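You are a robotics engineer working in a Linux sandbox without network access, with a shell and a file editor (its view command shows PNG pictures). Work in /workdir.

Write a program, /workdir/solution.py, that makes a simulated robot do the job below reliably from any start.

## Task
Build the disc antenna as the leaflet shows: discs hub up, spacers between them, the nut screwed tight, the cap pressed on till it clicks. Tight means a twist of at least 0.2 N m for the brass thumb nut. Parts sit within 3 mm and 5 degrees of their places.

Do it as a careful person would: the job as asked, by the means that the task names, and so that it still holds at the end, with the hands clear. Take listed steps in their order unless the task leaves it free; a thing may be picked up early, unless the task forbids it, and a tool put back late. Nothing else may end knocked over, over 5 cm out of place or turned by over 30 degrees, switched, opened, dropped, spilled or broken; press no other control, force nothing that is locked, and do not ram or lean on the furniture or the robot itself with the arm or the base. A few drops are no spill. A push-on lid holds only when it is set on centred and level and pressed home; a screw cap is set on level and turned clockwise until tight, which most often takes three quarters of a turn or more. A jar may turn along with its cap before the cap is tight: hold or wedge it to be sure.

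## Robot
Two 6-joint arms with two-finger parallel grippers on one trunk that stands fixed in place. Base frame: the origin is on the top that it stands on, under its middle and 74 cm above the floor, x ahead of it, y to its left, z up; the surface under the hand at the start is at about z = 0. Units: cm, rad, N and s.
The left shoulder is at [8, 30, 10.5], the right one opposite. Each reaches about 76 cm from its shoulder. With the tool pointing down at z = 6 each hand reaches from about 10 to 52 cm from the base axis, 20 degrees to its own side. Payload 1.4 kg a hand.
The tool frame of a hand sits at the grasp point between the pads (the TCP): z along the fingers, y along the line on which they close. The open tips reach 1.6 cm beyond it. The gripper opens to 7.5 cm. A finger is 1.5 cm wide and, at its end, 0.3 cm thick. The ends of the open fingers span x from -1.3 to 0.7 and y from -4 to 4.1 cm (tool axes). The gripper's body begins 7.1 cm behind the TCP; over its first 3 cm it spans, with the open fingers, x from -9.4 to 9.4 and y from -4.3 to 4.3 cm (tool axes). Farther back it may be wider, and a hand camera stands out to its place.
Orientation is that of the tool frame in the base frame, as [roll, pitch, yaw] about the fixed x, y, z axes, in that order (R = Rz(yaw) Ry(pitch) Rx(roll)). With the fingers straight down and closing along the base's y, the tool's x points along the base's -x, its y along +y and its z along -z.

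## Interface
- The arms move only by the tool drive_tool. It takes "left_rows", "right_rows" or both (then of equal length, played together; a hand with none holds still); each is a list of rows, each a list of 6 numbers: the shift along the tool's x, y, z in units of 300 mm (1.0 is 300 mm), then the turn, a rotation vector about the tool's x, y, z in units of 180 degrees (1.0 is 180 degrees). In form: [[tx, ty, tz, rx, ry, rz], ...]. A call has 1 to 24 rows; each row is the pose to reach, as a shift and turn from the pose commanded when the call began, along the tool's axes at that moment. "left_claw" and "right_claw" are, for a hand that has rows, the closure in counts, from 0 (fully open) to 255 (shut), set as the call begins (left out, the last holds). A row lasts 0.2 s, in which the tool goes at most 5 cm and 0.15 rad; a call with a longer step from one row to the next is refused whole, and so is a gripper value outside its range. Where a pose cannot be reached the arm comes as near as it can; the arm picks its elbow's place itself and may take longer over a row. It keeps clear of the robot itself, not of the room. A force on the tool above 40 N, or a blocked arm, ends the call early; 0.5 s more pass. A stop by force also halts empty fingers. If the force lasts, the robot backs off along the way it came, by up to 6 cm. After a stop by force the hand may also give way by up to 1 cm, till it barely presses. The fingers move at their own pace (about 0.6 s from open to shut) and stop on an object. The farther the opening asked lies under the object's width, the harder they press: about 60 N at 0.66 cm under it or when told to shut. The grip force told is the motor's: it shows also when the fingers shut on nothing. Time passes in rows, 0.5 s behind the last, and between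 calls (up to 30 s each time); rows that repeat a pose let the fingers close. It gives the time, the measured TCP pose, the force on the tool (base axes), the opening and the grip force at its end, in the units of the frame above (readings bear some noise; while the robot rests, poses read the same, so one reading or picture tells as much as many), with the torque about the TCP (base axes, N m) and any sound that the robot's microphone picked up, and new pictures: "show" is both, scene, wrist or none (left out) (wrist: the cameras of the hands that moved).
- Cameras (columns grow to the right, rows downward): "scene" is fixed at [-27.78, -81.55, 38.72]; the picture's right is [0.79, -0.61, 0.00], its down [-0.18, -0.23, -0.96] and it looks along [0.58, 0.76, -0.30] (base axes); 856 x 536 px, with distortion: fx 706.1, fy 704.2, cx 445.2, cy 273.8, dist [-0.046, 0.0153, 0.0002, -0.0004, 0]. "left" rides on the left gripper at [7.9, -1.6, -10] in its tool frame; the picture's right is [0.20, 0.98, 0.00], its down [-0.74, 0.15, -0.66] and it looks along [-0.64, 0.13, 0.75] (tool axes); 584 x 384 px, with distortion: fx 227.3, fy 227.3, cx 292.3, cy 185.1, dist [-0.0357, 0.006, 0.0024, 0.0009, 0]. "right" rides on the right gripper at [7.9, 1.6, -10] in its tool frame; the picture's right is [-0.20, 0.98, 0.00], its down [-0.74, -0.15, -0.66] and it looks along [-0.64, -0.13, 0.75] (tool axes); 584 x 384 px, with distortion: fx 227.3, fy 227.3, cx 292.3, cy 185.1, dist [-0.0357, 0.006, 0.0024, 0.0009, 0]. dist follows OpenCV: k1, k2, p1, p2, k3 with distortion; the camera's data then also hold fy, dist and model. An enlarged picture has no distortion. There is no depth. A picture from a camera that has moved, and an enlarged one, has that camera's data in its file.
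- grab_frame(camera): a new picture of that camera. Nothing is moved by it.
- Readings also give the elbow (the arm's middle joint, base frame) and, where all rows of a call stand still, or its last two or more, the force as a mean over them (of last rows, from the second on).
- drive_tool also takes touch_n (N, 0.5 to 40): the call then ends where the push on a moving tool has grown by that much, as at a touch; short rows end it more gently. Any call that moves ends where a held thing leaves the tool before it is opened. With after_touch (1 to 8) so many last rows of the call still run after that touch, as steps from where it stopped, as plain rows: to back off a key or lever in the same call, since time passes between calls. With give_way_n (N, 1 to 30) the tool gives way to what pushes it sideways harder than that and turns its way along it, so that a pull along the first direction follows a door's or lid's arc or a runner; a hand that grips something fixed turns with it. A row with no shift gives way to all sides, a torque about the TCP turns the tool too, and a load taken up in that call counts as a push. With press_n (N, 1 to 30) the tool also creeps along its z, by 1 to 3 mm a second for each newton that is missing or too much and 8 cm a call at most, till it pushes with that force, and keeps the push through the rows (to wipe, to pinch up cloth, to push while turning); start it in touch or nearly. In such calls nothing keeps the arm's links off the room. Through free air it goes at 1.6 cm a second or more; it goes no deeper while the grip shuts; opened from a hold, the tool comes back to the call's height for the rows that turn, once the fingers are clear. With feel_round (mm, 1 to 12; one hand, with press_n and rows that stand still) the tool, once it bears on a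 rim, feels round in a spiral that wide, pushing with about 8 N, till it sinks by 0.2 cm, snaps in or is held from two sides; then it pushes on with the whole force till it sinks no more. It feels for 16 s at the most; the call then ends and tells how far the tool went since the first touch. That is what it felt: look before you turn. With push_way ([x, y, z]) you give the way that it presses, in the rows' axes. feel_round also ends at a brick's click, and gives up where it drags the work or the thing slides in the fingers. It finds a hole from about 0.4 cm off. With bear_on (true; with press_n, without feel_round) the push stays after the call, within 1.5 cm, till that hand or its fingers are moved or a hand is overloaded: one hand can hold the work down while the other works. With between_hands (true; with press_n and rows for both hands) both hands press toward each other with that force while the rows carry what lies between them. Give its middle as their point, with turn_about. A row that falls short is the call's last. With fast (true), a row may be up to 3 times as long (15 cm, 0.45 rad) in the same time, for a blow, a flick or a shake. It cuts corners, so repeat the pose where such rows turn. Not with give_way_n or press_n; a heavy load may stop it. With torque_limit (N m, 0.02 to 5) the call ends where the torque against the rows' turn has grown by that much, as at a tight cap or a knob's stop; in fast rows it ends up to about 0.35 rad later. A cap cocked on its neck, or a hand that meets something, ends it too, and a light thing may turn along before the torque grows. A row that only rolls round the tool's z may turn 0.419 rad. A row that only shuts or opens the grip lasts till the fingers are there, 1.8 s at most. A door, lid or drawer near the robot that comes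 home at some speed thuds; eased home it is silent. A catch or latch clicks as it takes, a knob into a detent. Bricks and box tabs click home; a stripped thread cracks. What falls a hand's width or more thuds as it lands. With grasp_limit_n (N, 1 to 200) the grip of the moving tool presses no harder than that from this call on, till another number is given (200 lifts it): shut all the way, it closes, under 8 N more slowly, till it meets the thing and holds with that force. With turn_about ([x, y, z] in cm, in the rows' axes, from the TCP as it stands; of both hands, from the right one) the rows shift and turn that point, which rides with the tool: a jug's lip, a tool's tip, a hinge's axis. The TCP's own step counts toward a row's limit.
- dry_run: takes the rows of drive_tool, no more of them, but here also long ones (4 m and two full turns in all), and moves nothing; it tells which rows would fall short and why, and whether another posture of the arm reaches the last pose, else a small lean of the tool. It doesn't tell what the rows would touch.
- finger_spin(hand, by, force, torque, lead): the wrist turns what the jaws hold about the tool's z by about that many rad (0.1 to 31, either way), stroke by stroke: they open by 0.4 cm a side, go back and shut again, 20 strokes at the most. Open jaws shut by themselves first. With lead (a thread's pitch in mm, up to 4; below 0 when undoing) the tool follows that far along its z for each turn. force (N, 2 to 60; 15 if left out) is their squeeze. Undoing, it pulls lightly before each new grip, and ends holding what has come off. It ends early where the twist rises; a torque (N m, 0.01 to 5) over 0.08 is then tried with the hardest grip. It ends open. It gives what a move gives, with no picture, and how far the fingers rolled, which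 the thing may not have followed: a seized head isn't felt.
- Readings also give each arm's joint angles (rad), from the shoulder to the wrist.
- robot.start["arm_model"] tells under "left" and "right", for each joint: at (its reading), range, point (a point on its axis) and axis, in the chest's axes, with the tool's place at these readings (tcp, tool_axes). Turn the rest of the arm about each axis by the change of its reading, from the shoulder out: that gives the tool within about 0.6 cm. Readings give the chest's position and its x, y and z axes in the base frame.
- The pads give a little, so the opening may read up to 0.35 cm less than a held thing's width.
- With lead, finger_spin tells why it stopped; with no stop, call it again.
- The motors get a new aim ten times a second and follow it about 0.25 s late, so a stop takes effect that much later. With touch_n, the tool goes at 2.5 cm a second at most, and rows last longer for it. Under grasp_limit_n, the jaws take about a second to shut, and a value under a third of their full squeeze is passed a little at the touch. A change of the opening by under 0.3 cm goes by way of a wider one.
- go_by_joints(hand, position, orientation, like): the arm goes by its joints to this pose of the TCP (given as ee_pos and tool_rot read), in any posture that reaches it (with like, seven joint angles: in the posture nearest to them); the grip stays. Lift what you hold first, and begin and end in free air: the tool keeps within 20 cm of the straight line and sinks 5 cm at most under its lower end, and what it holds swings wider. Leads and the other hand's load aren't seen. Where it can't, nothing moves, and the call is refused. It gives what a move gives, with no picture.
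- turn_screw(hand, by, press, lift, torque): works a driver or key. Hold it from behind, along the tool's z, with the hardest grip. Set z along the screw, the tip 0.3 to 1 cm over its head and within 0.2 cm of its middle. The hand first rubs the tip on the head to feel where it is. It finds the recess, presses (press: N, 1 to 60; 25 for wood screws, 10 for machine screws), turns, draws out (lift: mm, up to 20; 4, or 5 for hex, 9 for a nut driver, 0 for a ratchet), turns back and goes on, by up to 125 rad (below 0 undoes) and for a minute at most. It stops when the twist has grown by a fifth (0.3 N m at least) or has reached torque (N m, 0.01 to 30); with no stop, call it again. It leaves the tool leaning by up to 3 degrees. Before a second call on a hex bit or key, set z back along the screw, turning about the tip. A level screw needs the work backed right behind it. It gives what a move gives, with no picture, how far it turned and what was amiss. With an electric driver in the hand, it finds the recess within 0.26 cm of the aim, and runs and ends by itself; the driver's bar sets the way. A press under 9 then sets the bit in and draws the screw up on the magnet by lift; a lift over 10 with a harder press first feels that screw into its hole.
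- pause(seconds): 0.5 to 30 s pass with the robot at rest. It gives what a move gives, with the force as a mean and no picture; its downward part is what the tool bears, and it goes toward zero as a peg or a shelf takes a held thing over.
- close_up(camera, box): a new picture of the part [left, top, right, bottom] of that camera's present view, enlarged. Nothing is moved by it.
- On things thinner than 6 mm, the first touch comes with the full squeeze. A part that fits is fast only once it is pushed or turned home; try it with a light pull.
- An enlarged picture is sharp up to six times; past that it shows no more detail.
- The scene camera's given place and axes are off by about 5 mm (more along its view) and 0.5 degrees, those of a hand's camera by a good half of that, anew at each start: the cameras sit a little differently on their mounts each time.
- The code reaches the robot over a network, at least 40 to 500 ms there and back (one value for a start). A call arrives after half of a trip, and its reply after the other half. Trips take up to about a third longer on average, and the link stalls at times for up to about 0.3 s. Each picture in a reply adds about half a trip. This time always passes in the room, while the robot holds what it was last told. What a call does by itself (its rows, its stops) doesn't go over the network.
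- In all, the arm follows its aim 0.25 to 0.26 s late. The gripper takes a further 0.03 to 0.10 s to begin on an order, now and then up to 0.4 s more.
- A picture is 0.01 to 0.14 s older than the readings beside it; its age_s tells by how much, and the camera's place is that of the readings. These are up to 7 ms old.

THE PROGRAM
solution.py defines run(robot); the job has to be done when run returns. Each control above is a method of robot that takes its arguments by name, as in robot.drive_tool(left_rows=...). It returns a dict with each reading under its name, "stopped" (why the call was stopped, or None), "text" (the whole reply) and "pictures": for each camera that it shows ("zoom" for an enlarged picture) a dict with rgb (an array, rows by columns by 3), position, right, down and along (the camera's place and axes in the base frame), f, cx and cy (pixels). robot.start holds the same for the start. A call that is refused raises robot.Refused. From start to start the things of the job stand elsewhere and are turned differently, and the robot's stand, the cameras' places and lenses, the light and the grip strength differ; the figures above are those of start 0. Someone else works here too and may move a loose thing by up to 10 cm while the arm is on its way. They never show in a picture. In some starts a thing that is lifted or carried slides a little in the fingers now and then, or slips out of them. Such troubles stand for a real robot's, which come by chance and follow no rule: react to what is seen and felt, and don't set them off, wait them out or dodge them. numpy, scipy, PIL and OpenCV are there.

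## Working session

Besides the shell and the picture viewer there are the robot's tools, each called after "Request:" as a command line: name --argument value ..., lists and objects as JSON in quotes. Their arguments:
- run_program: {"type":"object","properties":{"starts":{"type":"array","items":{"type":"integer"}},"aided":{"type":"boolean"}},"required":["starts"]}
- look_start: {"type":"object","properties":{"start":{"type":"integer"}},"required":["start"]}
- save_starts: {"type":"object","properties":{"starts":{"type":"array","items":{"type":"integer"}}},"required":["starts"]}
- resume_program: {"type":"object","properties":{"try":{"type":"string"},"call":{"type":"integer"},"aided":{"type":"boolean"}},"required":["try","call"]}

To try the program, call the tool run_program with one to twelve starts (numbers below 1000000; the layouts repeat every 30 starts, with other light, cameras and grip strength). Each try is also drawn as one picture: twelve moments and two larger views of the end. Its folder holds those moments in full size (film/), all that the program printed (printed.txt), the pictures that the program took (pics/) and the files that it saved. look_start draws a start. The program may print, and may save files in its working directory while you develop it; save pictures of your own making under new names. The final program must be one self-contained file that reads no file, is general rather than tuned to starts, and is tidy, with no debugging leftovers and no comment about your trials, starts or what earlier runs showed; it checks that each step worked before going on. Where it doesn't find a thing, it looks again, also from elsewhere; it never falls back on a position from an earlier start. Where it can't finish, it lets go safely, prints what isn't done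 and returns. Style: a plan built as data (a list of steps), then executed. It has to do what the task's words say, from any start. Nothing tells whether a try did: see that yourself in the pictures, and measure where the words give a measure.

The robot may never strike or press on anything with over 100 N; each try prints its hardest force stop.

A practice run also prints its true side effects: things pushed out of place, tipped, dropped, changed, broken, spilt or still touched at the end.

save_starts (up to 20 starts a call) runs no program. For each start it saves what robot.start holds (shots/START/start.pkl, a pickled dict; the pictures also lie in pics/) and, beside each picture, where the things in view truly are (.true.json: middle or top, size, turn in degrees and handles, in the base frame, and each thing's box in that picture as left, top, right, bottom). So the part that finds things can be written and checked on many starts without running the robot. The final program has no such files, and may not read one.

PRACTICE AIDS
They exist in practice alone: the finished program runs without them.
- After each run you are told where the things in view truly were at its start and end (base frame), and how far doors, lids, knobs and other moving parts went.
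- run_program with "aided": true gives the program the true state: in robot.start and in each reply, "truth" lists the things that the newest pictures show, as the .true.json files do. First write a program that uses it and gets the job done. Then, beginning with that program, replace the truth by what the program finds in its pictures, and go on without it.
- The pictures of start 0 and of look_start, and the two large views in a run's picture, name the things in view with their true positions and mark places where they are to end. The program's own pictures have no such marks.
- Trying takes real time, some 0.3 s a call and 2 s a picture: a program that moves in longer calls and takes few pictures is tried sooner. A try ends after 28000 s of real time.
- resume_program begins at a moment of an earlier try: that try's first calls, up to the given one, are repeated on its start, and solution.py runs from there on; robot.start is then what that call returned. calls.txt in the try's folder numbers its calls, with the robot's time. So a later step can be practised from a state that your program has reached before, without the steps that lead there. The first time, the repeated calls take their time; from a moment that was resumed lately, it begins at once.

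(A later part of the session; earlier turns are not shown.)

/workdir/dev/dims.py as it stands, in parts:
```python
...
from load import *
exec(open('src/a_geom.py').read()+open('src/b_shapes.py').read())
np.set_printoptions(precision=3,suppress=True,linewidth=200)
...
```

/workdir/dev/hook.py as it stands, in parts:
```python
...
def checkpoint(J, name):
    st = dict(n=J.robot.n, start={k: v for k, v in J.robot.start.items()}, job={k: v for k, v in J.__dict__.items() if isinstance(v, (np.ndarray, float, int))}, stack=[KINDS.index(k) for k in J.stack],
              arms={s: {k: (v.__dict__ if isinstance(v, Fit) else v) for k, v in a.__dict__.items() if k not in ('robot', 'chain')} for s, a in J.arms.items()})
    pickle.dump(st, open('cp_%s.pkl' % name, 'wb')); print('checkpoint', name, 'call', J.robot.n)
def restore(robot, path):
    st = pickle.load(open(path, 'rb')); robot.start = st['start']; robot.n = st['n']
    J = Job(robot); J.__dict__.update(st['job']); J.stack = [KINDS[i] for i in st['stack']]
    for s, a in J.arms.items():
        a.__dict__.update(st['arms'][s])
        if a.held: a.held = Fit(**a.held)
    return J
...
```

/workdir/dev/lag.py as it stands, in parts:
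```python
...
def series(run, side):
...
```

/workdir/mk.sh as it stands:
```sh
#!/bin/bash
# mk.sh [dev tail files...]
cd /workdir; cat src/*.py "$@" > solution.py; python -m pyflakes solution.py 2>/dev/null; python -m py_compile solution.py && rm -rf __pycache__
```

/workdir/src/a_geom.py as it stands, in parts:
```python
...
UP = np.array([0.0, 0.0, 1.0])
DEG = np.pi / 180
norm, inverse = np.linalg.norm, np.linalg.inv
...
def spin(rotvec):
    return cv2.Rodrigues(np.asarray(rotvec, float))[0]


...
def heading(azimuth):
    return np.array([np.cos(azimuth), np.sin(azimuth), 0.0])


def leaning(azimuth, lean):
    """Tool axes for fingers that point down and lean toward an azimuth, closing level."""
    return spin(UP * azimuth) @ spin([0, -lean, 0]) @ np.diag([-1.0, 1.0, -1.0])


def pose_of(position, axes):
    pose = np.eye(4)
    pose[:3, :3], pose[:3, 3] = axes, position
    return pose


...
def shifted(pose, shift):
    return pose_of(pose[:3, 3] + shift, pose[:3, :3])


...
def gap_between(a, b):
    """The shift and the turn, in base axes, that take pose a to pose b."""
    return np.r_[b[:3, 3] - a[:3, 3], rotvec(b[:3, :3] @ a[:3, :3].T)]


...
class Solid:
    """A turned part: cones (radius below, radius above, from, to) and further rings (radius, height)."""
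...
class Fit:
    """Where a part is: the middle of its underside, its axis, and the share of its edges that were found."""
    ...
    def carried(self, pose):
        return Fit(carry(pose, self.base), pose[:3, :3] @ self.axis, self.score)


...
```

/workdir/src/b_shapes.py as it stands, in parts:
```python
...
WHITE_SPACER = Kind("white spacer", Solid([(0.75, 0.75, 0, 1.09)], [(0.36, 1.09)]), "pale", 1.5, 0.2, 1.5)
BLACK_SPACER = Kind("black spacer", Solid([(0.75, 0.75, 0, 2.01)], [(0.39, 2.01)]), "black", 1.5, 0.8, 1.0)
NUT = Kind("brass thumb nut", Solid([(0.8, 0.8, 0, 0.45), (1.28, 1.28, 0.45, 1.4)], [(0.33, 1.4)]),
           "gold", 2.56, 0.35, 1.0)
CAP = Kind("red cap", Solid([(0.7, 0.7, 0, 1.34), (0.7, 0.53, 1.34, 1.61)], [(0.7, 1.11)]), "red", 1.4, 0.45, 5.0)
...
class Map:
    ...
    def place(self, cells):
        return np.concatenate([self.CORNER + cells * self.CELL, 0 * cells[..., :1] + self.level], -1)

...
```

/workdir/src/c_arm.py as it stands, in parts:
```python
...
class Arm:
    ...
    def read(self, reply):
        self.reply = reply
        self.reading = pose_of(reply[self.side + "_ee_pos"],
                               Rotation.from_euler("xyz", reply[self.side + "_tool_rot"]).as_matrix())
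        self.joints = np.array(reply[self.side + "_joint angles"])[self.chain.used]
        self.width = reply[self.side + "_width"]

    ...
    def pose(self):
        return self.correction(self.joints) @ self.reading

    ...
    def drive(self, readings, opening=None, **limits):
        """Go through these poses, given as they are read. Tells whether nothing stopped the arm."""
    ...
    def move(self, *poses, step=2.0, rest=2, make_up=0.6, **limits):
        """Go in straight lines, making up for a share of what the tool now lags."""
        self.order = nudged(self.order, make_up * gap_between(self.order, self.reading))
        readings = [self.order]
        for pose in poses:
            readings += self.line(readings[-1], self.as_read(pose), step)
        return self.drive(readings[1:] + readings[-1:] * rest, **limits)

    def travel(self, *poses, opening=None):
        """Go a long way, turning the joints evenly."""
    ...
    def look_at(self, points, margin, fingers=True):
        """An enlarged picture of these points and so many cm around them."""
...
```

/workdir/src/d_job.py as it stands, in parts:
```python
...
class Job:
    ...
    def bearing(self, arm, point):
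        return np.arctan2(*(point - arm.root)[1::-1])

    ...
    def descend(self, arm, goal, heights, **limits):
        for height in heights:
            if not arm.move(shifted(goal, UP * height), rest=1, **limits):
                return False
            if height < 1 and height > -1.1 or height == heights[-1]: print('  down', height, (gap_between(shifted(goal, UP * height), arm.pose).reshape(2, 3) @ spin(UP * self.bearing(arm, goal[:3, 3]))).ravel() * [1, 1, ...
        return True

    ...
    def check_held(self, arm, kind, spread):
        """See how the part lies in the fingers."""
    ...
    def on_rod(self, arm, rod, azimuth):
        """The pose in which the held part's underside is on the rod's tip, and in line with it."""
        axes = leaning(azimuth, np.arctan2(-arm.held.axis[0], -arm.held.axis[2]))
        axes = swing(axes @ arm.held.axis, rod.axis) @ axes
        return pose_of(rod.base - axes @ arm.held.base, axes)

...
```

```bash
cd /workdir; cat src/d_job.py; cat dev/hook.py dev/e8.py dev/e9.py
```

```text
# ---------------------------------------------------------------- the job

def hand_balls(arm, width):
    """Balls (x, y, z, radius) that cover a hand, in tool axes."""
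    finger = [(0.0, 0.15, 1.1, 0.5), (-0.6, 0.3, -0.4, 1.1), (-0.5, 0.7, -2.5, 1.4), (-3.0, 0.7, -2.7, 1.4),
              (-0.5, 1.2, -5.3, 1.8), (-4.2, 1.2, -5.5, 1.8), (-7.8, 1.2, -6.0, 1.8)]
    balls = [(x, side * (y + width / 2), z, r) for x, y, z, r in finger for side in (1, -1)]
    balls += [(x, y, -8.6, 2.2) for x in (-0.8, -4.3, -7.8) for y in (-3, 0, 3)]
    balls += [(-4.3, 0, z, 3.3) for z in (-12, -15, -18)]
    balls += [(x, -0.2 * arm.sign * x, z, r) for x, z, r in ((8.7, -10.9, 1.7), (6, -11.5, 1), (3, -12, 1.2))]
    return np.array(balls)


def room_beside(balls, posts):
    """The least gap between balls and upright posts (x, y, radius, top)."""
    balls, posts = balls[:, None], np.array(posts)
    return (np.hypot(np.maximum(norm(balls[..., :2] - posts[:, :2], axis=2) - posts[:, 2], 0),
                     np.maximum(balls[..., 2] - posts[:, 3], 0)) - balls[..., 3]).min()


class Job:
    LOOKOUTS = [(22, 30, 0.0), (34, 30, 0.0), (25, 30, -0.9), (24, 38, 0.6), (33, 24, -0.5), (33, 39, 0.4),
                (22, 30, -1.4)]

    def __init__(self, robot):
        self.robot = robot
        self.arms = {side: Arm(robot, side) for side in ("left", "right")}
        self.stack = []

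    # -------- what is where

    def seat(self):
        """The height of the top of what is on the rod."""
        return COLLAR_TOP + sum(kind.seated for kind in self.stack)

    def antenna(self, arm):
        """The antenna as far as it is built, as posts."""
        posts, level = [(7.0, FOOT_TOP), (0.4, ROD_TOP)], COLLAR_TOP
        for kind in self.stack:
            posts.append((kind.solid.radius, level + (0.2 if kind.solid.radius > 2 else kind.seated)))
            level += kind.seated
        return [(*arm.rod[:2], radius, top) for radius, top in posts]

    def room(self, arm, pose, width, posts=()):
        """How much room the arm has at a pose; negative where it can't be there."""
        joints, reached = arm.joints_for(pose, spare=0.04)
        if not reached:
            return -9.0
        balls = hand_balls(arm, width)
        points = arm.chain.place(joints)[1]
        forearm = [(*(points[2] + (points[3] - points[2]) * t), 4.0) for t in np.linspace(0, 1, 7)]
        balls = np.vstack([np.c_[carry(pose, balls[:, :3]), balls[:, 3]], (*points[4], 5.0), forearm])
        robot = [(0, 0, 4.5, 80), (*arm.root[:2], 9.0, 16), (arm.root[0], -arm.root[1], 9.0, 36)]
        return min(room_beside(balls[:-7], robot) + 1, room_beside(balls, [robot[0], *posts]))

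    def lookout(self, arm, index):
        x, y, azimuth = self.LOOKOUTS[index]
        return pose_of([x, y * arm.sign, 16.5], leaning(azimuth * arm.sign, 0.1))

    def find_foot(self, arm):
        for index in (2, 0, 6, 1):
            arm.travel(self.lookout(arm, index), opening=0.2)
            score, middle = Map(arm.look(), FOOT_TOP - 0.3).foot()
            print("foot", index, score, middle)
            if score > 0.7:
                for each in self.arms.values():
                    each.expect_rod(middle)
                return
        raise Trouble("the antenna's foot is not in sight")

    def inspect(self, arm, kind, base, spread):
        """Look closely at a part that should stand about here."""
        solid = kind.solid
        view = arm.look_at(np.vstack(solid.bodies(base, UP)), 0.3 + spread)
        fit = find_solid(view, solid, base, UP, spread + 0.3, 5 * DEG)
        overlay('inspect', view, [(solid, fit)])
        print('inspect', kind.name, 'score %.2f' % fit.score, fit.base - base, np.cross(UP, fit.axis) / DEG)
        if fit.score < 0.55:
            return None
        fit = arm.learn(fit, solid, base[2], kind.axis_sd)
        return fit

    def calibrate(self, arm):
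        print(arm.find_own_fingers(), arm.mount_shift)
        arm.travel(self.lookout(arm, 0), opening=0.2)
        before = arm.pose
        for doubt, kind, base in sorted(Map(arm.look(), 1.0).sightings()[:6], key=lambda s: s[1].axis_sd)[:3]:
            self.inspect(arm, kind, carry(arm.pose @ inverse(before), base) * [1, 1, 0] + UP * TRAY_FLOOR, 1.5)

    def find_part(self, arm, kind):
        for index in range(len(self.LOOKOUTS)):
            if self.room(arm, self.lookout(arm, index), 0, self.antenna(arm)) < 3:
                continue
            arm.travel(self.lookout(arm, index), opening=0.2)
            sightings = Map(arm.look(), 1.0).sightings()
            for doubt, _, base in [s for s in sightings if s[1] is kind and s[2][1] * arm.sign > 0][:3]:
                print('sighting', index, doubt, base)
                fit = self.inspect(arm, kind, base, 1.5)
                if fit:
                    return fit.base, [(*(place + fit.base - base)[:2], other.solid.radius, place[2] + other.solid.height)
                                      for d, other, place in sightings if d < 1.2 and norm(place - base) > kind.solid.radius + 0.6]
        raise Trouble(f"no {kind.name} is in sight of the {arm.side} hand")

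    # -------- picking up

    def bearing(self, arm, point):
        return np.arctan2(*(point - arm.root)[1::-1])

    def lean_at_rod(self, arm):
        for lean in np.arange(32, 56, 2) * DEG:
            if arm.joints_for(pose_of(arm.rod + UP * 3.5, leaning(self.bearing(arm, arm.rod), lean)), spare=0.03)[1]:
                return lean
        raise Trouble(f"the {arm.side} arm does not reach the rod")

    def gripping(self, kind, base, azimuth, lean):
        """The pose in which the fingers take an upright part."""
        axes = leaning(azimuth, lean)
        return pose_of(base + UP * kind.grip_level - 0.15 * heading(azimuth) - axes @ PAD_CORNER, axes)

    def descend(self, arm, goal, heights, **limits):
        for height in heights:
            if not arm.move(shifted(goal, UP * height), rest=1, **limits):
                return False
            if height < 1 and height > -1.1 or height == heights[-1]: print('  down', height, (gap_between(shifted(goal, UP * height), arm.pose).reshape(2, 3) @ spin(UP * self.bearing(arm, goal[:3, 3]))).ravel() * [1, 1, 1, 57, 57, 57], arm.reply[arm.side + '_force'] @ spin(UP * self.bearing(arm, goal[:3, 3])))
        return True

    def pick_up(self, arm, kind):
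        base, others = self.find_part(arm, kind)
        lean, opening = self.lean_at_rod(arm), kind.width + 1.2
        radial = self.bearing(arm, base)

        def merit(azimuth):
            pose = self.gripping(kind, base, azimuth, lean)
            room = min(self.room(arm, pose, opening, others or [(0, 0, 0, 0)]) + 1, self.room(arm, pose, opening, self.antenna(arm)),
                       self.room(arm, shifted(pose, UP * 6), opening, self.antenna(arm)))
            return min(room, 2.0) - 0.5 * abs(azimuth - radial)

        azimuth = max(radial + np.arange(-10, 11) * 10 * DEG, key=merit)
        print('azimuth', (azimuth - radial) / DEG, merit(azimuth), 'lean', lean / DEG)
        arm.travel(shifted(self.gripping(kind, base, azimuth, lean), UP * 6), opening=opening)
        for spread, height in ((1.5, kind.solid.height - kind.grip_level + 0.7), (0.4, None)):
            fit = self.inspect(arm, kind, base * [1, 1, 0] + UP * TRAY_FLOOR, spread)
            if not fit:
                raise Trouble(f"the {kind.name} is no longer where it was seen")
            base = fit.base
            goal = self.gripping(kind, base, azimuth, lean)
            if height:
                self.descend(arm, goal, [height + 1, height])
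        self.descend(arm, goal, [0.9, 0.4, 0])
        arm.held = Fit(base, UP).carried(inverse(arm.pose))
        arm.grip(0)
        print('gripped', arm.width, arm.reply[arm.side + '_grasp_force'], gap_between(goal, arm.pose) * [1, 1, 1, 57, 57, 57])
        arm.move(shifted(goal, UP * 1.5), step=0.5, rest=0, make_up=0)
        arm.move(shifted(goal, UP * 5))
        self.check_held(arm, kind, 0.4)

    def check_held(self, arm, kind, spread):
        """See how the part lies in the fingers."""
        guess = arm.held.carried(arm.pose)
        view = arm.look_at(np.vstack(kind.solid.bodies(guess.base, guess.axis)), spread)
        fit = find_solid(view, kind.solid, guess.base, guess.axis, spread, min(5 * DEG, 3 * DEG ** 2 / kind.axis_sd))
        overlay('held', view, [(kind.solid, fit)])
        new = fit.carried(inverse(view.tool))
        print('held score %.2f' % fit.score, new.base, new.base - arm.held.base, np.cross(arm.held.axis, new.axis) / DEG, arm.width)
        if fit.score < 0.5:
            raise Trouble(f"the {kind.name} is not in the fingers")
        arm.held = new

    # -------- threading

    def see_rod(self, arm, kind, spread):
        tip = arm.rod
        view = arm.look_at([tip, tip - 3 * UP], 0.2 + 0.7 * spread)
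        if arm.held:
            held = arm.held.carried(view.tool)
            view.block(kind.solid.bodies(held.base, held.axis), 6)
        if self.stack:
            top = self.stack[-1]
            view.block(top.solid.bodies(tip + UP * (self.seat() - top.seated - ROD_TOP), UP)[-1:], 0)
        fit = find_rod(view, tip, UP, spread)
        overlay('rod', view, [(ROD_END, fit or Fit(tip, UP))])
        if not fit:
            print('no rod')
            return None
        frame = spin(UP * self.bearing(arm, tip))
        print('rod score %.1f' % fit.score, 'out/side/up', (fit.base - tip) @ frame, 'tilt', np.cross(UP, fit.axis) @ frame / DEG, 'eye', (view.eye - tip) @ frame)
        fit = arm.learn(fit, ROD_END, ROD_TOP, on_rod=True)
        if fit: print('      ->', (fit.base - tip) @ frame, (fit.base - arm.rod) @ frame, arm.rod)
        return fit

    def on_rod(self, arm, rod, azimuth):
        """The pose in which the held part's underside is on the rod's tip, and in line with it."""
        axes = leaning(azimuth, np.arctan2(-arm.held.axis[0], -arm.held.axis[2]))
        axes = swing(axes @ arm.held.axis, rod.axis) @ axes
        return pose_of(rod.base - axes @ arm.held.base, axes)

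    def aside(self, arm, pose, distance):
        """A pose swung about the arm's base, toward the arm's own side."""
        return turn_about(arm.root, spin(UP * arm.sign * distance / norm((arm.rod - arm.root)[:2]))) @ pose

    def rise(self, arm):
        """A pose over the hand's own tray from which it can swing in over the rod."""
        here = arm.pose[:3, 3]
        bearing = self.bearing(arm, here)
        out = np.clip(norm((here - arm.root)[:2]), 25, 38)
        return pose_of(arm.root + heading(bearing) * out + UP * 24.5, leaning(bearing, 35 * DEG))

    def meet_rod(self, arm):
        """Find the rod with the empty hand, and see it from both sides and from low down."""
        def over():
            azimuth = self.bearing(arm, arm.rod)
            return pose_of(arm.rod + UP * 3.5 - heading(azimuth), leaning(azimuth, self.lean_at_rod(arm)))

        arm.travel(self.rise(arm), self.aside(arm, over(), 7), opening=0.2)
        if not self.see_rod(arm, None, 3.5):
            raise Trouble("the rod is not in sight")
        for side, height in ((-7, 0), (0, 0), (7, 0), (6, -7)):
            arm.travel(self.aside(arm, shifted(over(), UP * height), side))
            self.see_rod(arm, None, 0.6)
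        arm.travel(self.aside(arm, over(), 9), self.lookout(arm, 0))

    def start_on_rod(self, arm, kind):
        azimuth = self.bearing(arm, arm.rod)

        def beside(height):
            return self.aside(arm, shifted(self.on_rod(arm, Fit(arm.rod, UP), azimuth), UP * height), 6.7)

        arm.travel(self.rise(arm), beside(1.6))
        self.check_held(arm, kind, 0.4)
        rod = self.see_rod(arm, kind, 1.0)
        if not rod:
            raise Trouble("the rod is not in sight")
        arm.move(beside(-4.5))
        self.see_rod(arm, kind, 0.5)
        arm.move(beside(1.8))
        rod = Fit(arm.rod, UP)
        self.descend(arm, self.on_rod(arm, rod, azimuth), [1.8, 1.3])
        if kind.solid.radius < 4:
            rod = self.see_rod(arm, kind, 0.5) or rod
        self.descend(arm, self.on_rod(arm, rod, azimuth), [0.9, 0.55, 0.25])
        self.check_held(arm, kind, 0.3)
        if kind.solid.radius < 2:
            rod = self.see_rod(arm, kind, 0.3) or rod
        return rod, azimuth

    def thread_on(self, arm, kind):
        rod, azimuth = self.start_on_rod(arm, kind)
        for out in (0, 0.18, -0.18, 0.36, -0.36):
            goal = shifted(self.on_rod(arm, rod, azimuth), heading(azimuth) * out)
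            if out:
                self.descend(arm, goal, [1.0, 0.6, 0.25])
            self.descend(arm, goal, [-0.1, -0.4, -0.7], make_up=0.3, touch_n=20)
            if arm.pose[2, 3] < goal[2, 3] - 0.35:
                break
            print('MISSED')
            arm.move(shifted(arm.pose, UP * 1.0))
        else:
            raise Trouble("does not go on")
        lowest = max(self.seat() - ROD_TOP + 0.15, -6.5)
        self.descend(arm, goal, np.linspace(-0.7, lowest, int(-lowest / 1.5) + 2)[1:], make_up=0.3, touch_n=20)
        self.check_held(arm, kind, 0.3)
        arm.grip(kind.width + 1.0)
        arm.held = None
        self.stack.append(kind)
        away = shifted(arm.pose, UP * 1.0 - heading(azimuth) * 1.0)
        arm.move(away, shifted(away, UP * 2 - heading(azimuth) * 6))
        arm.look()
        arm.travel(shifted(goal, UP * 2 - heading(azimuth) * 8), self.lookout(arm, 0), opening=0.2)


# ======== development only ========
import pickle, time
np.set_printoptions(precision=2, suppress=True, linewidth=220)
LOG = []
class Spy:
    def __init__(s, robot): s.robot = robot; s.start = robot.start; s.Refused = robot.Refused; s.n = 0
    def __getattr__(s, name):
        f = getattr(s.robot, name)
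        def call(**kw):
            r = f(**kw); s.n += 1
            for p in (r.get('pictures') or {}).values(): p['call'] = s.n
            LOG.append(dict(n=s.n, name=name, kw=kw, r={k: v for k, v in r.items() if k != 'pictures'}))
            extra = [l for l in r['text'].split('\n') if name in ('drive_tool', 'pause') and not l.startswith(('t:', 'left_', 'right_', 'chest', 'left joints', 'right joints'))]
            if r.get('stopped') or extra: print('   #%d' % s.n, r.get('stopped'), extra)
            return r
        return call
def save(): pickle.dump(LOG, open('log.pkl', 'wb'))
def overlay(name, v, items):
    im = cv2.resize(v.picture['rgb'][..., ::-1].copy(), None, fx=2, fy=2, interpolation=cv2.INTER_CUBIC)
    for solid, fit in items:
        P = solid.edges(fit.base, fit.axis, v.eye, 6 / v.scale(fit.base))[0]
        px = v.project(P); ok = v.clear(px)
        for (x, y), o in zip((px + .5) * 2 - .5, ok):
            if abs(x) < 1e4 and abs(y) < 1e4: cv2.circle(im, (int(x * 16), int(y * 16)), 14, (255, 0, 255) if o else (0, 255, 255), -1, cv2.LINE_AA, 4)
    pickle.dump(dict(picture=v.picture, eye=v.eye, axes=v.axes, blocked=v.blocked > 0, tool=v.tool, fits=[(f.base, f.axis, f.score) for _, f in items]), open('o%04d_%s.pkl' % (v.picture.get('call', 0), name), 'wb'))
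    cv2.imwrite('o%04d_%s.jpg' % (v.picture.get('call', 0), name), im)
def checkpoint(J, name):
    st = dict(n=J.robot.n, start={k: v for k, v in J.robot.start.items()}, job={k: v for k, v in J.__dict__.items() if isinstance(v, (np.ndarray, float, int))}, stack=[KINDS.index(k) for k in J.stack],
              arms={s: {k: (v.__dict__ if isinstance(v, Fit) else v) for k, v in a.__dict__.items() if k not in ('robot', 'chain')} for s, a in J.arms.items()})
    pickle.dump(st, open('cp_%s.pkl' % name, 'wb')); print('checkpoint', name, 'call', J.robot.n)
def restore(robot, path):
    st = pickle.load(open(path, 'rb')); robot.start = st['start']; robot.n = st['n']
    J = Job(robot); J.__dict__.update(st['job']); J.stack = [KINDS[i] for i in st['stack']]
    for s, a in J.arms.items():
        a.__dict__.update(st['arms'][s])
        if a.held: a.held = Fit(**a.held)
    return J
def run(robot):
    try: main(Spy(robot))
    finally: save()
def main(robot):
    J = Job(robot); L, R = J.arms['left'], J.arms['right']
    for a in (L, R): J.calibrate(a)
    J.find_foot(L)
    for a in (L, R): J.meet_rod(a)
    for a, k in [(L, LARGE_DISC), (R, WHITE_SPACER), (L, COPPER_DISC), (R, WHITE_SPACER), (L, GOLD_DISC), (R, BLACK_SPACER), (L, SMALL_DISC), (R, BLACK_SPACER), (L, SMALL_DISC), (R, BLACK_SPACER), (R, SMALL_DISC)]:
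        print('=====', k.name)
        J.pick_up(a, k); J.thread_on(a, k)
    checkpoint(J, 'stack')
    J.pick_up(R, NUT); J.start_on_rod(R, NUT)
    checkpoint(J, 'nut')
    print('end')
def tell(J, a, tag, az0):
    r = a.reply; F = spin(UP * az0)
    v = a.robot.grab_frame(camera=a.side)
    t = {x['name']: x for x in v.get('truth', [])}
    n = t.get('brass thumb nut'); f = t.get('antenna foot')
    held = a.held.carried(a.pose)
    print(tag, 'nut-rod', (held.base - a.rod) @ F, 'tilt', np.cross(UP, held.axis) @ F / DEG, 'F', r[a.side + '_force'] @ F, 'T', r[a.side + '_wrist_torque'] @ F, 'w', a.width, '| true', n and {k: v for k, v in n.items() if k in ('centre', 'turn', 'yaw')}, f and f['centre'])
    return n
def main(robot):
    J = restore(robot, '/workdir/runs/018_start9/cp_nut.pkl'); R = J.arms['right']
    az = J.bearing(R, R.rod)
    goal = J.on_rod(R, Fit(R.rod, UP), az)
    print(tell(J, R, 'start', az))
    for h in (0.1, -0.1, -0.3, -0.5, -0.7, -0.9, -1.1):
        R.move(shifted(goal, UP * h), make_up=0.0); tell(J, R, 'h %.1f' % h, az)
        if R.pose[2, 3] - goal[2, 3] - h > 0.35: break
    R.look_at([R.rod + UP, R.rod - 3 * UP], 0.5)
    low = shifted(goal, UP * h)
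    for a in (-10, -20, -30, -40, -50):
        R.move(turn_about(R.rod, spin(UP * a * DEG)) @ low, make_up=0.0); tell(J, R, 'turn %d' % a, az + a * DEG)
    R.look_at([R.rod + UP, R.rod - 3 * UP], 0.5)
    R.grip(3.4); tell(J, R, 'open', az)
    R.look_at([R.rod + UP, R.rod - 3 * UP], 0.5)
    checkpoint(J, 'set')
```

```bash
cd /workdir; python - <<'E'
import re
p='src/b_shapes.py'; s=open(p).read()
s=s.replace("Solid([(0.75, 0.75, 0, 2.01)], [(0.39, 2.01)])","Solid([(0.745, 0.745, 0, 2.0)], [(0.39, 2.0)])")
s=s.replace("(1.28, 1.28, 0.45, 1.4)], [(0.33, 1.4)]),\n           \"gold\", 2.56","(1.297, 1.297, 0.45, 1.4)], [(0.33, 1.4)]),\n           \"gold\", 2.6")
open(p,'w').write(s)
E
cat > dev/e9.py <<'E'
def tell(J, a, tag, az0):
    r = a.reply; F = spin(UP * az0)
    v = a.robot.grab_frame(camera=a.side)
    t = {x['name']: x for x in v.get('truth', [])}
    n = t.get('brass thumb nut'); f = t.get('antenna foot')
    held = a.held.carried(a.pose)
    print(tag, 'nut-rod', (held.base - a.rod) @ F, 'tilt', np.cross(UP, held.axis) @ F / DEG, 'F', r[a.side + '_force'] @ F, 'T', r[a.side + '_wrist_torque'] @ F, 'w', a.width, '| true', n and [n.get(k) for k in ('centre', 'tilt', 'yaw')], f and [f.get(k) for k in ('centre', 'tilt', 'yaw')])
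    return n
def main(robot):
    J = restore(robot, '/workdir/runs/018_start9/cp_nut.pkl'); R = J.arms['right']
    az = J.bearing(R, R.rod)
    J.check_held(R, NUT, 0.3)
    for out in (0, -0.18, 0.18):
        goal = shifted(J.on_rod(R, Fit(R.rod, UP), az), heading(az) * out)
        J.descend(R, goal, [1.0, 0.6, 0.25])
        print(tell(J, R, 'start', az))
        for h in (-0.1, -0.4, -0.7, -1.0, -1.3, -1.6, -1.9, -2.2, -2.5, -2.8):
            R.move(shifted(goal, UP * h), make_up=0.0); tell(J, R, 'h %.1f' % h, az)
            if R.pose[2, 3] - goal[2, 3] - h > 0.4: break
        R.look_at([R.rod + UP, R.rod - 3 * UP], 0.5)
        if R.pose[2, 3] < goal[2, 3] - 0.3: break
    checkpoint(J, 'set')
E
./mk.sh dev/hook.py dev/e9.py; cat dev/lag.py
```

```text
import sys; sys.path[:0]=['dev']
from dims import *
exec(open('src/c_arm.py').read())
def series(run, side):
    L=pickle.load(open(run+'/log.pkl','rb')); st=pickle.load(open(run+'/cp_stack.pkl','rb'))['start']
    ch=Chain(st['arm_model'][side],np.array(st['chest position']))
    P=lambda r: pose_of(r[side+'_ee_pos'],Rotation.from_euler('xyz',r[side+'_tool_rot']).as_matrix())
    cmd=P(st); qc=np.array(st[side+'_joint angles'])[ch.used]; out=[]
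    for e in L:
        rows=e['kw'].get(side+'_rows')
        if e['name']!='drive_tool' or not rows: continue
        path=[]
        for r in rows:
            p=cmd@pose_of(np.array(r[:3])*30,spin(np.array(r[3:])*np.pi)); qc,ok=ch.solve(p,qc); path.append(qc)
        cmd=p; q=np.array(e['r'][side+'_joint angles'])[ch.used]
        qr,_=ch.solve(P(e['r']),q)
        out.append((e['n'],np.array(path),qr,q,e['kw'].get('touch_n'),e['r'][side+'_force']))
    return ch,out
if __name__=='__main__':
    import matplotlib; matplotlib.use('Agg'); import matplotlib.pyplot as plt
```

Request:
resume_program --try "018_start9" --call 522 --aided true

```text
start 9: the program ran to its end; ended at 656 s after 26 calls; force stops 0; side effects: da nut is still touched; picture: runs/021_start9/film.png
truly, at the start (base frame, cm): antenna foot middle [28.7, 5.8, 10.4], turned 148.0 degrees; large silver disc middle [35.0, 35.4, 1.0], turned -83.0 degrees; short white spacer middle [24.7, -17.1, 1.0], turned -180.0 degrees; copper disc middle [37.4, 25.0, 1.0], turned -83.0 degrees; short white spacer middle [24.1, -25.8, 1.0], turned -91.0 degrees; gold disc middle [23.3, 35.2, 1.0], turned -83.0 degrees; long black spacer middle [24.0, -32.8, 1.4], turned -91.0 degrees; small silver disc middle [23.8, 23.0, 1.0], turned -83.0 degrees; long black spacer middle [30.8, -18.9, 1.4], turned -91.0 degrees; small silver disc middle [26.2, 29.0, 1.0], turned -173.0 degrees; long black spacer middle [30.7, -25.9, 1.4], turned -91.0 degrees; small silver disc middle [38.0, -19.1, 1.0], turned 148.0 degrees; brass thumb nut middle [38.7, -27.2, 1.1], turned -91.0 degrees; red tip cap middle [38.6, -33.4, 1.2], turned -91.0 degrees; spacer tray middle [31.9, -25.9, 0.6],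 turned -91.0 degrees; disc tray middle [30.2, 30.0, 0.6], turned -83.0 degrees
truly, at the end (base frame, cm): antenna foot middle [28.7, 5.8, 10.4], turned 148.0 degrees; large silver disc middle [28.7, 5.8, 3.2], turned -141.0 degrees; copper disc middle [28.7, 5.9, 5.5], turned -120.0 degrees; short white spacer middle [28.7, 5.8, 6.6], turned -9.0 degrees; gold disc middle [28.7, 5.8, 7.8], turned 172.0 degrees; long black spacer middle [28.7, 5.8, 9.4], turned 20.0 degrees; small silver disc middle [28.7, 5.8, 14.1], turned -138.0 degrees; long black spacer middle [28.7, 5.9, 15.7], turned -55.0 degrees; small silver disc middle [28.7, 5.8, 11.0], turned 112.0 degrees; long black spacer middle [28.8, 5.9, 12.6], turned -31.0 degrees; small silver disc middle [28.7, 5.9, 17.3], turned -173.0 degrees; brass thumb nut middle [28.7, 5.8, 19.2], turned -36.0 degrees; red tip cap middle [38.6, -33.6, 1.2], turned -90.0 degrees; disc tray middle [30.2, 30.0, 0.6], turned -83.0 degrees; blue test plug middle [20.9, 45.5, 0.6], turned 90.0 degrees; blue test plug middle [20.9, 49.5, 0.6], turned 90.0 degrees
held score 0.82 [0.66 0.02 1.93] [-0.03 -0.01  0.04] [-0.05  0.26  0.03] 2.47
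  down 0.6 [ 0.02 -0.07  0.05  0.08  0.1  -0.03] [-1.66  0.71 -1.4 ]
  down 0.25 [-0.17  0.06 -0.3   0.13  0.8   0.19] [ 7.98 -0.54  5.  ]
start nut-rod [-0.2   0.07 -0.06] tilt [0.13 0.8  0.  ] F [ 7.98 -0.54  5.  ] T [ 0.02  0.12 -0.04] w 2.45 | true [[28.8, 5.8, 21.3], 1, -36.0] [[28.7, 5.8, 10.4], 0, 148.0]
{'name': 'brass thumb nut', 'centre': [28.8, 5.8, 21.3], 'size': [2.6, 2.6, 1.4], 'yaw': -36.0, 'tilt': 1, 'foot_top_z': [20.6, 22.0]}
h -0.1 nut-rod [-0.17  0.12 -0.46] tilt [0.14 0.92 0.  ] F [ 8.56 -0.51  4.9 ] T [0.02 0.1  0.  ] w 2.45 | true [[28.8, 5.8, 20.9], 1, -36.0] [[28.7, 5.8, 10.4], 0, 148.0]
h -0.4 nut-rod [-0.17  0.16 -0.68] tilt [0.04 1.02 0.  ] F [ 9.   -1.55  5.2 ] T [ 0.03  0.15 -0.02] w 2.45 | true [[28.7, 5.9, 20.7], 1, -36.0] [[28.7, 5.8, 10.4], 0, 148.0]
h -0.7 nut-rod [-0.19  0.14 -1.04] tilt [0.04 1.03 0.  ] F [ 8.81 -1.07  5.5 ] T [ 0.06  0.11 -0.04] w 2.45 | true [[28.7, 5.9, 20.3], 1, -36.0] [[28.7, 5.8, 10.4], 0, 148.0]
h -1.0 nut-rod [-0.24  0.2  -1.4 ] tilt [0.05 1.09 0.  ] F [ 7.73 -0.34  4.3 ] T [0.09 0.1  0.01] w 2.45 | true [[28.7, 5.8, 20.0], 1, -36.0] [[28.7, 5.8, 10.4], 0, 148.0]
h -1.3 nut-rod [-0.22  0.15 -1.64] tilt [0.04 0.99 0.  ] F [ 8.39 -0.98  5.  ] T [ 0.04  0.11 -0.04] w 2.45 | true [[28.7, 5.8, 19.7], 1, -36.0] [[28.7, 5.8, 10.4], 0, 148.0]
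h -1.6 nut-rod [-0.21  0.12 -1.88] tilt [0.04 1.03 0.  ] F [ 7.52 -0.    4.1 ] T [ 0.05  0.15 -0.03] w 2.45 | true [[28.7, 5.9, 19.5], 1, -36.0] [[28.7, 5.8, 10.4], 0, 148.0]
h -1.9 nut-rod [-0.28  0.06 -2.12] tilt [0.02 0.7  0.  ] F [ 7.01 -0.33  4.  ] T [ 0.02  0.24 -0.04] w 2.45 | true [[28.7, 5.8, 19.2], 0, -36.0] [[28.7, 5.8, 10.4], 0, 148.0]
h -2.2 nut-rod [-0.27  0.12 -2.17] tilt [0.01 0.53 0.  ] F [ 5.35 -0.7   6.8 ] T [0.02 0.25 0.  ] w 2.45 | true [[28.7, 5.8, 19.2], 0, -36.0] [[28.7, 5.8, 10.4], 0, 148.0]
h -2.5 nut-rod [-0.26  0.13 -2.26] tilt [-0.11  0.25  0.  ] F [ 3.31  0.6  10.4 ] T [-0.03  0.38 -0.05] w 2.45 | true [[28.7, 5.8, 19.2], 0, -36.0] [[28.7, 5.8, 10.4], 0, 148.0]
h -2.8 nut-rod [-0.25  0.07 -2.32] tilt [-0.03 -0.16  0.  ] F [ 0.03  0.14 12.4 ] T [-0.06  0.21 -0.07] w 2.45 | true [[28.7, 5.8, 19.2], 0, -36.0] [[28.7, 5.8, 10.4], 0, 148.0]
checkpoint set call 548
```

```bash
cd /workdir
cat > dev/lag2.py <<'E'
import sys; sys.path[:0]=['dev']
from lag import *
from scipy.optimize import least_squares
np.set_printoptions(precision=2,suppress=True,linewidth=200)
for run in ('runs/018_start9','runs/018_start16'):
  for side in ('left','right'):
    ch,out=series(run,side)
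    def feats(q):
        axes,points,tool=ch.place(q); tcp=tool[:3,3]
        hand=tcp-12*tool[:3,2]
        return (np.cross(hand-points,-UP)*axes).sum(1)/30
    G=np.array([feats(o[2]) for o in out])
    print(run,side,len(out))
    for j in range(6):
        def res(p,full=False):
            h,b,g=p; r=[]; q=out[0][2][j]/DEG
            for k in range(1,len(out)):
                n,path,qr,_,touch,F=out[k]; q=out[k-1][2][j]/DEG
                for c in path[:,j]/DEG:
                    c=c+b+g*G[k,j]; q=np.clip(q,c-h,c+h)
                r.append(qr[j]/DEG-q)
            return np.array(r)
        f=least_squares(res,[0.3,0,0],loss='soft_l1',f_scale=0.05)
        r=res(f.x); raw=np.array([(o[2][j]-o[1][-1,j])/DEG for o in out])
        print('  joint',j,'h,b,g',f.x,'raw sd %.2f'%raw.std(),'res sd %.3f mad %.3f'%(r.std(),1.48*np.median(abs(r))),'diff mad %.3f'%(1.48*np.median(abs(np.diff(r)))))
E
python dev/lag2.py
```

```text
runs/018_start9 left 155
  joint 0 h,b,g [ 0.08 -0.03  0.  ] raw sd 0.18 res sd 0.170 mad 0.151 diff mad 0.216
  joint 1 h,b,g [0.13 0.   0.09] raw sd 0.21 res sd 0.176 mad 0.138 diff mad 0.173
  joint 2 h,b,g [ 0.19 -0.28  0.28] raw sd 0.28 res sd 0.233 mad 0.242 diff mad 0.244
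  joint 3 h,b,g [0.54 0.23 0.25] raw sd 0.55 res sd 0.249 mad 0.240 diff mad 0.229
  joint 4 h,b,g [ 0.39  0.01 -8.05] raw sd 0.30 res sd 0.194 mad 0.121 diff mad 0.176
  joint 5 h,b,g [ 0.47  0.14 37.68] raw sd 0.36 res sd 0.172 mad 0.102 diff mad 0.169
runs/018_start9 right 196
  joint 0 h,b,g [ 0.09 -0.09  0.  ] raw sd 0.18 res sd 0.169 mad 0.171 diff mad 0.183
  joint 1 h,b,g [ 0.19 -0.3   0.38] raw sd 0.31 res sd 0.218 mad 0.212 diff mad 0.261
  joint 2 h,b,g [ 0.2  -0.61  0.59] raw sd 0.36 res sd 0.327 mad 0.267 diff mad 0.336
  joint 3 h,b,g [ 0.68  0.31 -1.01] raw sd 0.64 res sd 0.290 mad 0.253 diff mad 0.286
  joint 4 h,b,g [ 0.44  0.14 -8.24] raw sd 0.40 res sd 0.177 mad 0.111 diff mad 0.176
  joint 5 h,b,g [ 0.51 -0.11 -7.51] raw sd 0.37 res sd 0.206 mad 0.094 diff mad 0.155
runs/018_start16 left 155
  joint 0 h,b,g [ 0.03 -0.06  0.  ] raw sd 0.11 res sd 0.107 mad 0.099 diff mad 0.112
  joint 1 h,b,g [0.15 0.06 0.02] raw sd 0.24 res sd 0.189 mad 0.176 diff mad 0.258
  joint 2 h,b,g [ 0.14 -0.04  0.08] raw sd 0.31 res sd 0.284 mad 0.230 diff mad 0.305
  joint 3 h,b,g [0.6  0.2  0.21] raw sd 0.65 res sd 0.354 mad 0.298 diff mad 0.272
  joint 4 h,b,g [ 0.52 -0.07 -0.57] raw sd 0.33 res sd 0.139 mad 0.091 diff mad 0.165
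  joint 5 h,b,g [  0.44  -0.11 -60.04] raw sd 0.31 res sd 0.085 mad 0.068 diff mad 0.108
runs/018_start16 right 203
  joint 0 h,b,g [ 0.06 -0.11  0.  ] raw sd 0.13 res sd 0.116 mad 0.093 diff mad 0.115
  joint 1 h,b,g [0.16 0.01 0.02] raw sd 0.31 res sd 0.255 mad 0.217 diff mad 0.272
  joint 2 h,b,g [0.2  0.14 0.  ] raw sd 0.49 res sd 0.452 mad 0.294 diff mad 0.362
  joint 3 h,b,g [ 0.68  0.18 -0.92] raw sd 0.71 res sd 0.402 mad 0.314 diff mad 0.348
  joint 4 h,b,g [  0.36  -0.17 -29.39] raw sd 0.28 res sd 0.124 mad 0.101 diff mad 0.156
  joint 5 h,b,g [ 0.56 -0.08 79.39] raw sd 0.38 res sd 0.134 mad 0.073 diff mad 0.132
```

```bash
cd /workdir; cat > dev/lag3.py <<'E'
import sys; sys.path[:0]=['dev']
from lag import *
np.set_printoptions(precision=2,suppress=True,linewidth=200,formatter={'float':lambda x:'%6.2f'%x})
ch,out=series('runs/018_start9','right')
for k in range(60,115):
    n,path,qr,_,touch,F=out[k]; prev=out[k-1][1][-1]
    last=[p for p in [prev]+list(path) if norm(p-path[-1])>1e-3]
    ls=(path[-1]-last[-1])/DEG if last else np.zeros(6)
    print(n,'%2d'%len(path),'T' if touch else ' ','laststep',ls,'lag',(qr-path[-1])/DEG)
E
python dev/lag3.py
```

```text
200  2 T laststep [  0.02  -0.38   3.18  -2.86   0.04  -0.02] lag [ -0.18   0.16  -0.24   1.07  -0.19   0.18]
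201  2 T laststep [  0.03  -0.24   2.98  -2.80   0.04  -0.01] lag [ -0.23   0.37  -0.43   1.29  -0.25   0.18]
203  4   laststep [  0.00   0.00   0.00   0.00   0.00   0.00] lag [ -0.10   0.15   0.05   0.57  -0.22   0.18]
204  7   laststep [ -0.02  -3.07   1.90   1.19  -0.01  -0.02] lag [ -0.16   0.23  -0.23  -0.57  -0.25   0.06]
206 14   laststep [ -5.74  -1.67   2.90   1.52  -0.06   0.00] lag [  0.01   0.37  -0.66  -0.24   0.33  -0.51]
248  3   laststep [  0.08  -0.12   0.40   0.14  -0.27   0.46] lag [  0.15   0.20  -0.35  -0.16   0.49  -0.23]
251 11   laststep [  0.23  -1.92   3.15  -2.80   2.83   5.63] lag [  0.05   0.08  -0.37   0.76  -0.69  -0.59]
253  3   laststep [ -0.42   0.31   3.40  -4.40   0.20  -0.53] lag [ -0.04  -0.41  -0.13   0.98  -0.67   0.31]
254  2   laststep [ -0.00   0.78   2.02  -3.02   0.19  -0.55] lag [ -0.14  -0.74  -0.08   0.95  -0.77   0.33]
256  2   laststep [ -0.17   0.75   1.98  -2.66   0.06  -0.50] lag [  0.05  -0.25  -0.34   1.05  -0.49   0.85]
257  2   laststep [ -0.08   0.18   1.17  -1.49  -0.11  -0.39] lag [ -0.28  -0.10  -0.48   1.15  -0.48   0.57]
258  2   laststep [  0.18   0.16   0.95  -1.23  -0.05   0.02] lag [ -0.10  -0.01  -0.50   1.01  -0.42   0.53]
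259  4   laststep [  0.00   0.00   0.00   0.00   0.00   0.00] lag [  0.03  -0.43  -0.18   0.82  -0.35   0.32]
260  4   laststep [  0.01  -0.24  -0.78   1.02   0.01   0.01] lag [  0.14   0.09   0.06  -0.65  -0.33   0.30]
261  4   laststep [ -0.05  -0.37  -4.02   4.70  -0.04   0.12] lag [  0.23  -0.15   0.17  -0.04  -0.14   0.26]
263 24   laststep [  2.74   1.73  -1.74   0.11   0.01  -0.01] lag [ -0.05   0.08   0.04   0.07   0.06   0.46]
266  5   laststep [  0.02  -1.20   6.15  -5.07  -0.07  -0.05] lag [ -0.03   0.51  -0.52   0.82   0.26   0.66]
268  6   laststep [ -0.01   1.79  -6.35   4.44  -0.04  -0.05] lag [ -0.03  -0.14   0.13  -0.69   0.23   0.51]
269  5   laststep [  2.28   0.28  -0.40   0.27  -0.04   0.01] lag [  0.01  -0.34   0.36  -0.92   0.41   0.45]
270  2   laststep [ -0.03  -0.32   1.73  -1.02  -0.11   0.02] lag [ -0.06   0.31  -0.62   0.44   0.42   0.45]
272  2   laststep [ -0.13  -0.75   2.05  -1.77  -0.17  -0.14] lag [ -0.01   0.69  -0.82   1.14   0.56   0.58]
273  2   laststep [ -0.01  -0.72   1.67  -1.67  -0.11  -0.07] lag [  0.03   0.68  -1.04   1.29   0.46   0.41]
274  2   laststep [ -0.03  -0.44   1.40  -1.20   0.03   0.07] lag [  0.03   0.71  -1.16   1.50   0.42   0.31]
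277  2 T laststep [ -0.17  -0.45   1.45  -1.11  -0.30   0.01] lag [ -0.08   0.46  -0.81   1.20   0.34   0.30]
278  2 T laststep [  0.04  -0.24   1.06  -0.82   0.04   0.04] lag [ -0.10   0.68  -0.90   1.19   0.30   0.27]
279  2 T laststep [  0.03  -0.31   1.08  -0.81   0.04   0.04] lag [ -0.01   0.23  -0.10   0.55   0.37   0.27]
280  2 T laststep [  0.02  -0.80   3.69  -2.83   0.02   0.04] lag [ -0.12   0.17  -0.03   0.47   0.28   0.21]
281  2 T laststep [  0.05  -0.66   3.49  -2.77   0.05   0.06] lag [  0.02   0.04   0.28   0.28   0.24   0.17]
282  2 T laststep [  0.00  -0.51   3.23  -2.69   0.05   0.06] lag [ -0.06   0.33  -0.60   1.00   0.21   0.15]
283  2 T laststep [  0.03  -0.47   3.34  -2.88   0.05   0.05] lag [  0.11   0.65  -0.96   1.34   0.20   0.18]
284  2 T laststep [ -0.02  -0.42   3.22  -2.90   0.04   0.03] lag [  0.23   0.58  -0.94   1.37   0.27   0.12]
286  4   laststep [  0.00   0.00   0.00   0.00   0.00   0.00] lag [  0.19   0.33  -0.54   0.81   0.21   0.17]
287  7   laststep [ -0.05  -3.04   1.86   1.20  -0.03  -0.04] lag [  0.23   0.14  -0.23  -0.54   0.36   0.24]
289 14   laststep [ -5.65  -1.69   3.09   1.38   0.07   0.03] lag [ -0.04   0.17  -0.18  -0.13   0.37  -0.48]
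331  3   laststep [  0.28  -0.24   0.07   0.13  -0.19   0.65] lag [  0.04  -0.12  -0.02  -0.22   0.47  -0.55]
334  6   laststep [  2.55  -1.77   6.35 -11.03   1.68   2.98] lag [ -0.11  -0.03   0.06   0.59  -0.49  -0.51]
336  3   laststep [ -0.14   0.85   3.04  -4.24   0.16  -0.19] lag [ -0.13  -0.11  -0.31   1.05  -0.67  -0.10]
337  2   laststep [  0.01   0.85   2.13  -3.19   0.25  -0.29] lag [  0.12  -0.33  -0.23   0.94  -0.36   0.13]
339  2   laststep [ -0.28   0.91   1.86  -2.67  -0.16  -0.36] lag [  0.12  -0.53  -0.11   1.00  -0.10   0.51]
340  2   laststep [ -0.05   0.69   0.87  -1.52  -0.18  -0.32] lag [  0.06  -0.32  -0.12   0.75  -0.13   0.40]
341  2   laststep [  0.02   0.39   0.71  -1.05  -0.05  -0.06] lag [  0.18  -0.28  -0.13   0.68  -0.07   0.48]
342  4   laststep [  0.00   0.00   0.00   0.00   0.00   0.00] lag [ -0.05  -0.32  -0.03   0.44  -0.08   0.45]
343  4   laststep [  0.00  -0.37  -0.70   1.06   0.00   0.00] lag [ -0.22   0.01  -0.02  -0.66  -0.13   0.34]
344  4   laststep [  0.08  -1.01  -3.61   4.92  -0.01   0.00] lag [ -0.01  -0.39   0.29  -0.51  -0.07   0.36]
346 17   laststep [  2.72   2.54  -2.58   0.15  -0.04   0.02] lag [  0.21  -0.73   1.27  -1.14   0.57   0.75]
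349  5   laststep [ -0.01  -1.15   6.06  -4.91  -0.04  -0.09] lag [ -0.04   0.18  -0.09   0.63   0.42   0.61]
351  6   laststep [ -0.02   1.84  -6.44   4.41  -0.03  -0.05] lag [ -0.00  -0.13  -0.04  -0.53   0.39   0.69]
352  5   laststep [  2.28   0.19  -0.26   0.17  -0.02  -0.01] lag [  0.18   0.00  -0.22  -0.31   0.38   0.60]
353  2   laststep [ -0.10  -0.59   2.13  -1.43   0.04   0.02] lag [  0.10   0.46  -0.60   1.01   0.34   0.47]
355  2   laststep [ -0.17  -0.71   1.80  -1.90  -0.08  -0.09] lag [ -0.18   0.41  -0.53   1.12   0.08   0.31]
356  2   laststep [  0.17  -0.47   1.44  -1.37   0.18   0.13] lag [ -0.22   0.32  -0.34   1.03  -0.11   0.13]
357  2   laststep [  0.10  -0.30   1.07  -0.93   0.18   0.16] lag [ -0.24   0.50  -0.79   1.18  -0.20   0.07]
360  2 T laststep [  0.43  -0.39   1.41  -0.98   0.61   0.19] lag [ -0.01   0.11  -0.05   0.59  -0.24  -0.06]
361  2 T laststep [ -0.05  -0.21   0.97  -0.68   0.06   0.08] lag [ -0.08   0.16  -0.06   0.59  -0.19  -0.14]
362  2 T laststep [ -0.01  -0.24   0.99  -0.72   0.03   0.08] lag [  0.07   0.06   0.23   0.37  -0.08  -0.20]
```

```bash
cd /workdir; cat > dev/e11.py <<'E'
def main(robot):
    J = Job(robot); R = J.arms['right']
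    az = 0.3; F = spin(UP * az)
    P = pose_of(R.root + heading(az) * 42 + UP * 21.5, leaning(az, 35 * DEG))
    R.travel(P, opening=0.2)
    def lag(): return (gap_between(R.order, R.reading).reshape(2, 3) @ F).ravel() * [10, 10, 10, 57, 57, 57]
    def show(tag, n=3):
        out = [lag()]
        for i in range(n):
            R.read(robot.pause(seconds=0.5 if i < 2 else 3)); out.append(lag())
        print(tag, ' | '.join('%5.1f %5.1f %5.1f  %5.2f' % (*o[:3], o[4]) for o in out))
    show('arrive')
    base = R.order
    for rep in range(2):
        for h in list(np.arange(1, 9) * -0.3) + list(np.arange(7, -1, -1) * -0.3):
            R.drive([shifted(base, UP * h)] * 2); show('h %4.1f' % h, 3 if rep == 0 else 1)
    for h in list(np.arange(1, 9) * -0.3):
        R.drive([shifted(base, UP * h)] * 2, touch_n=20); show('T %4.1f' % h, 2)
E
./mk.sh dev/hook.py dev/e11.py
```

```text
(no output)
```

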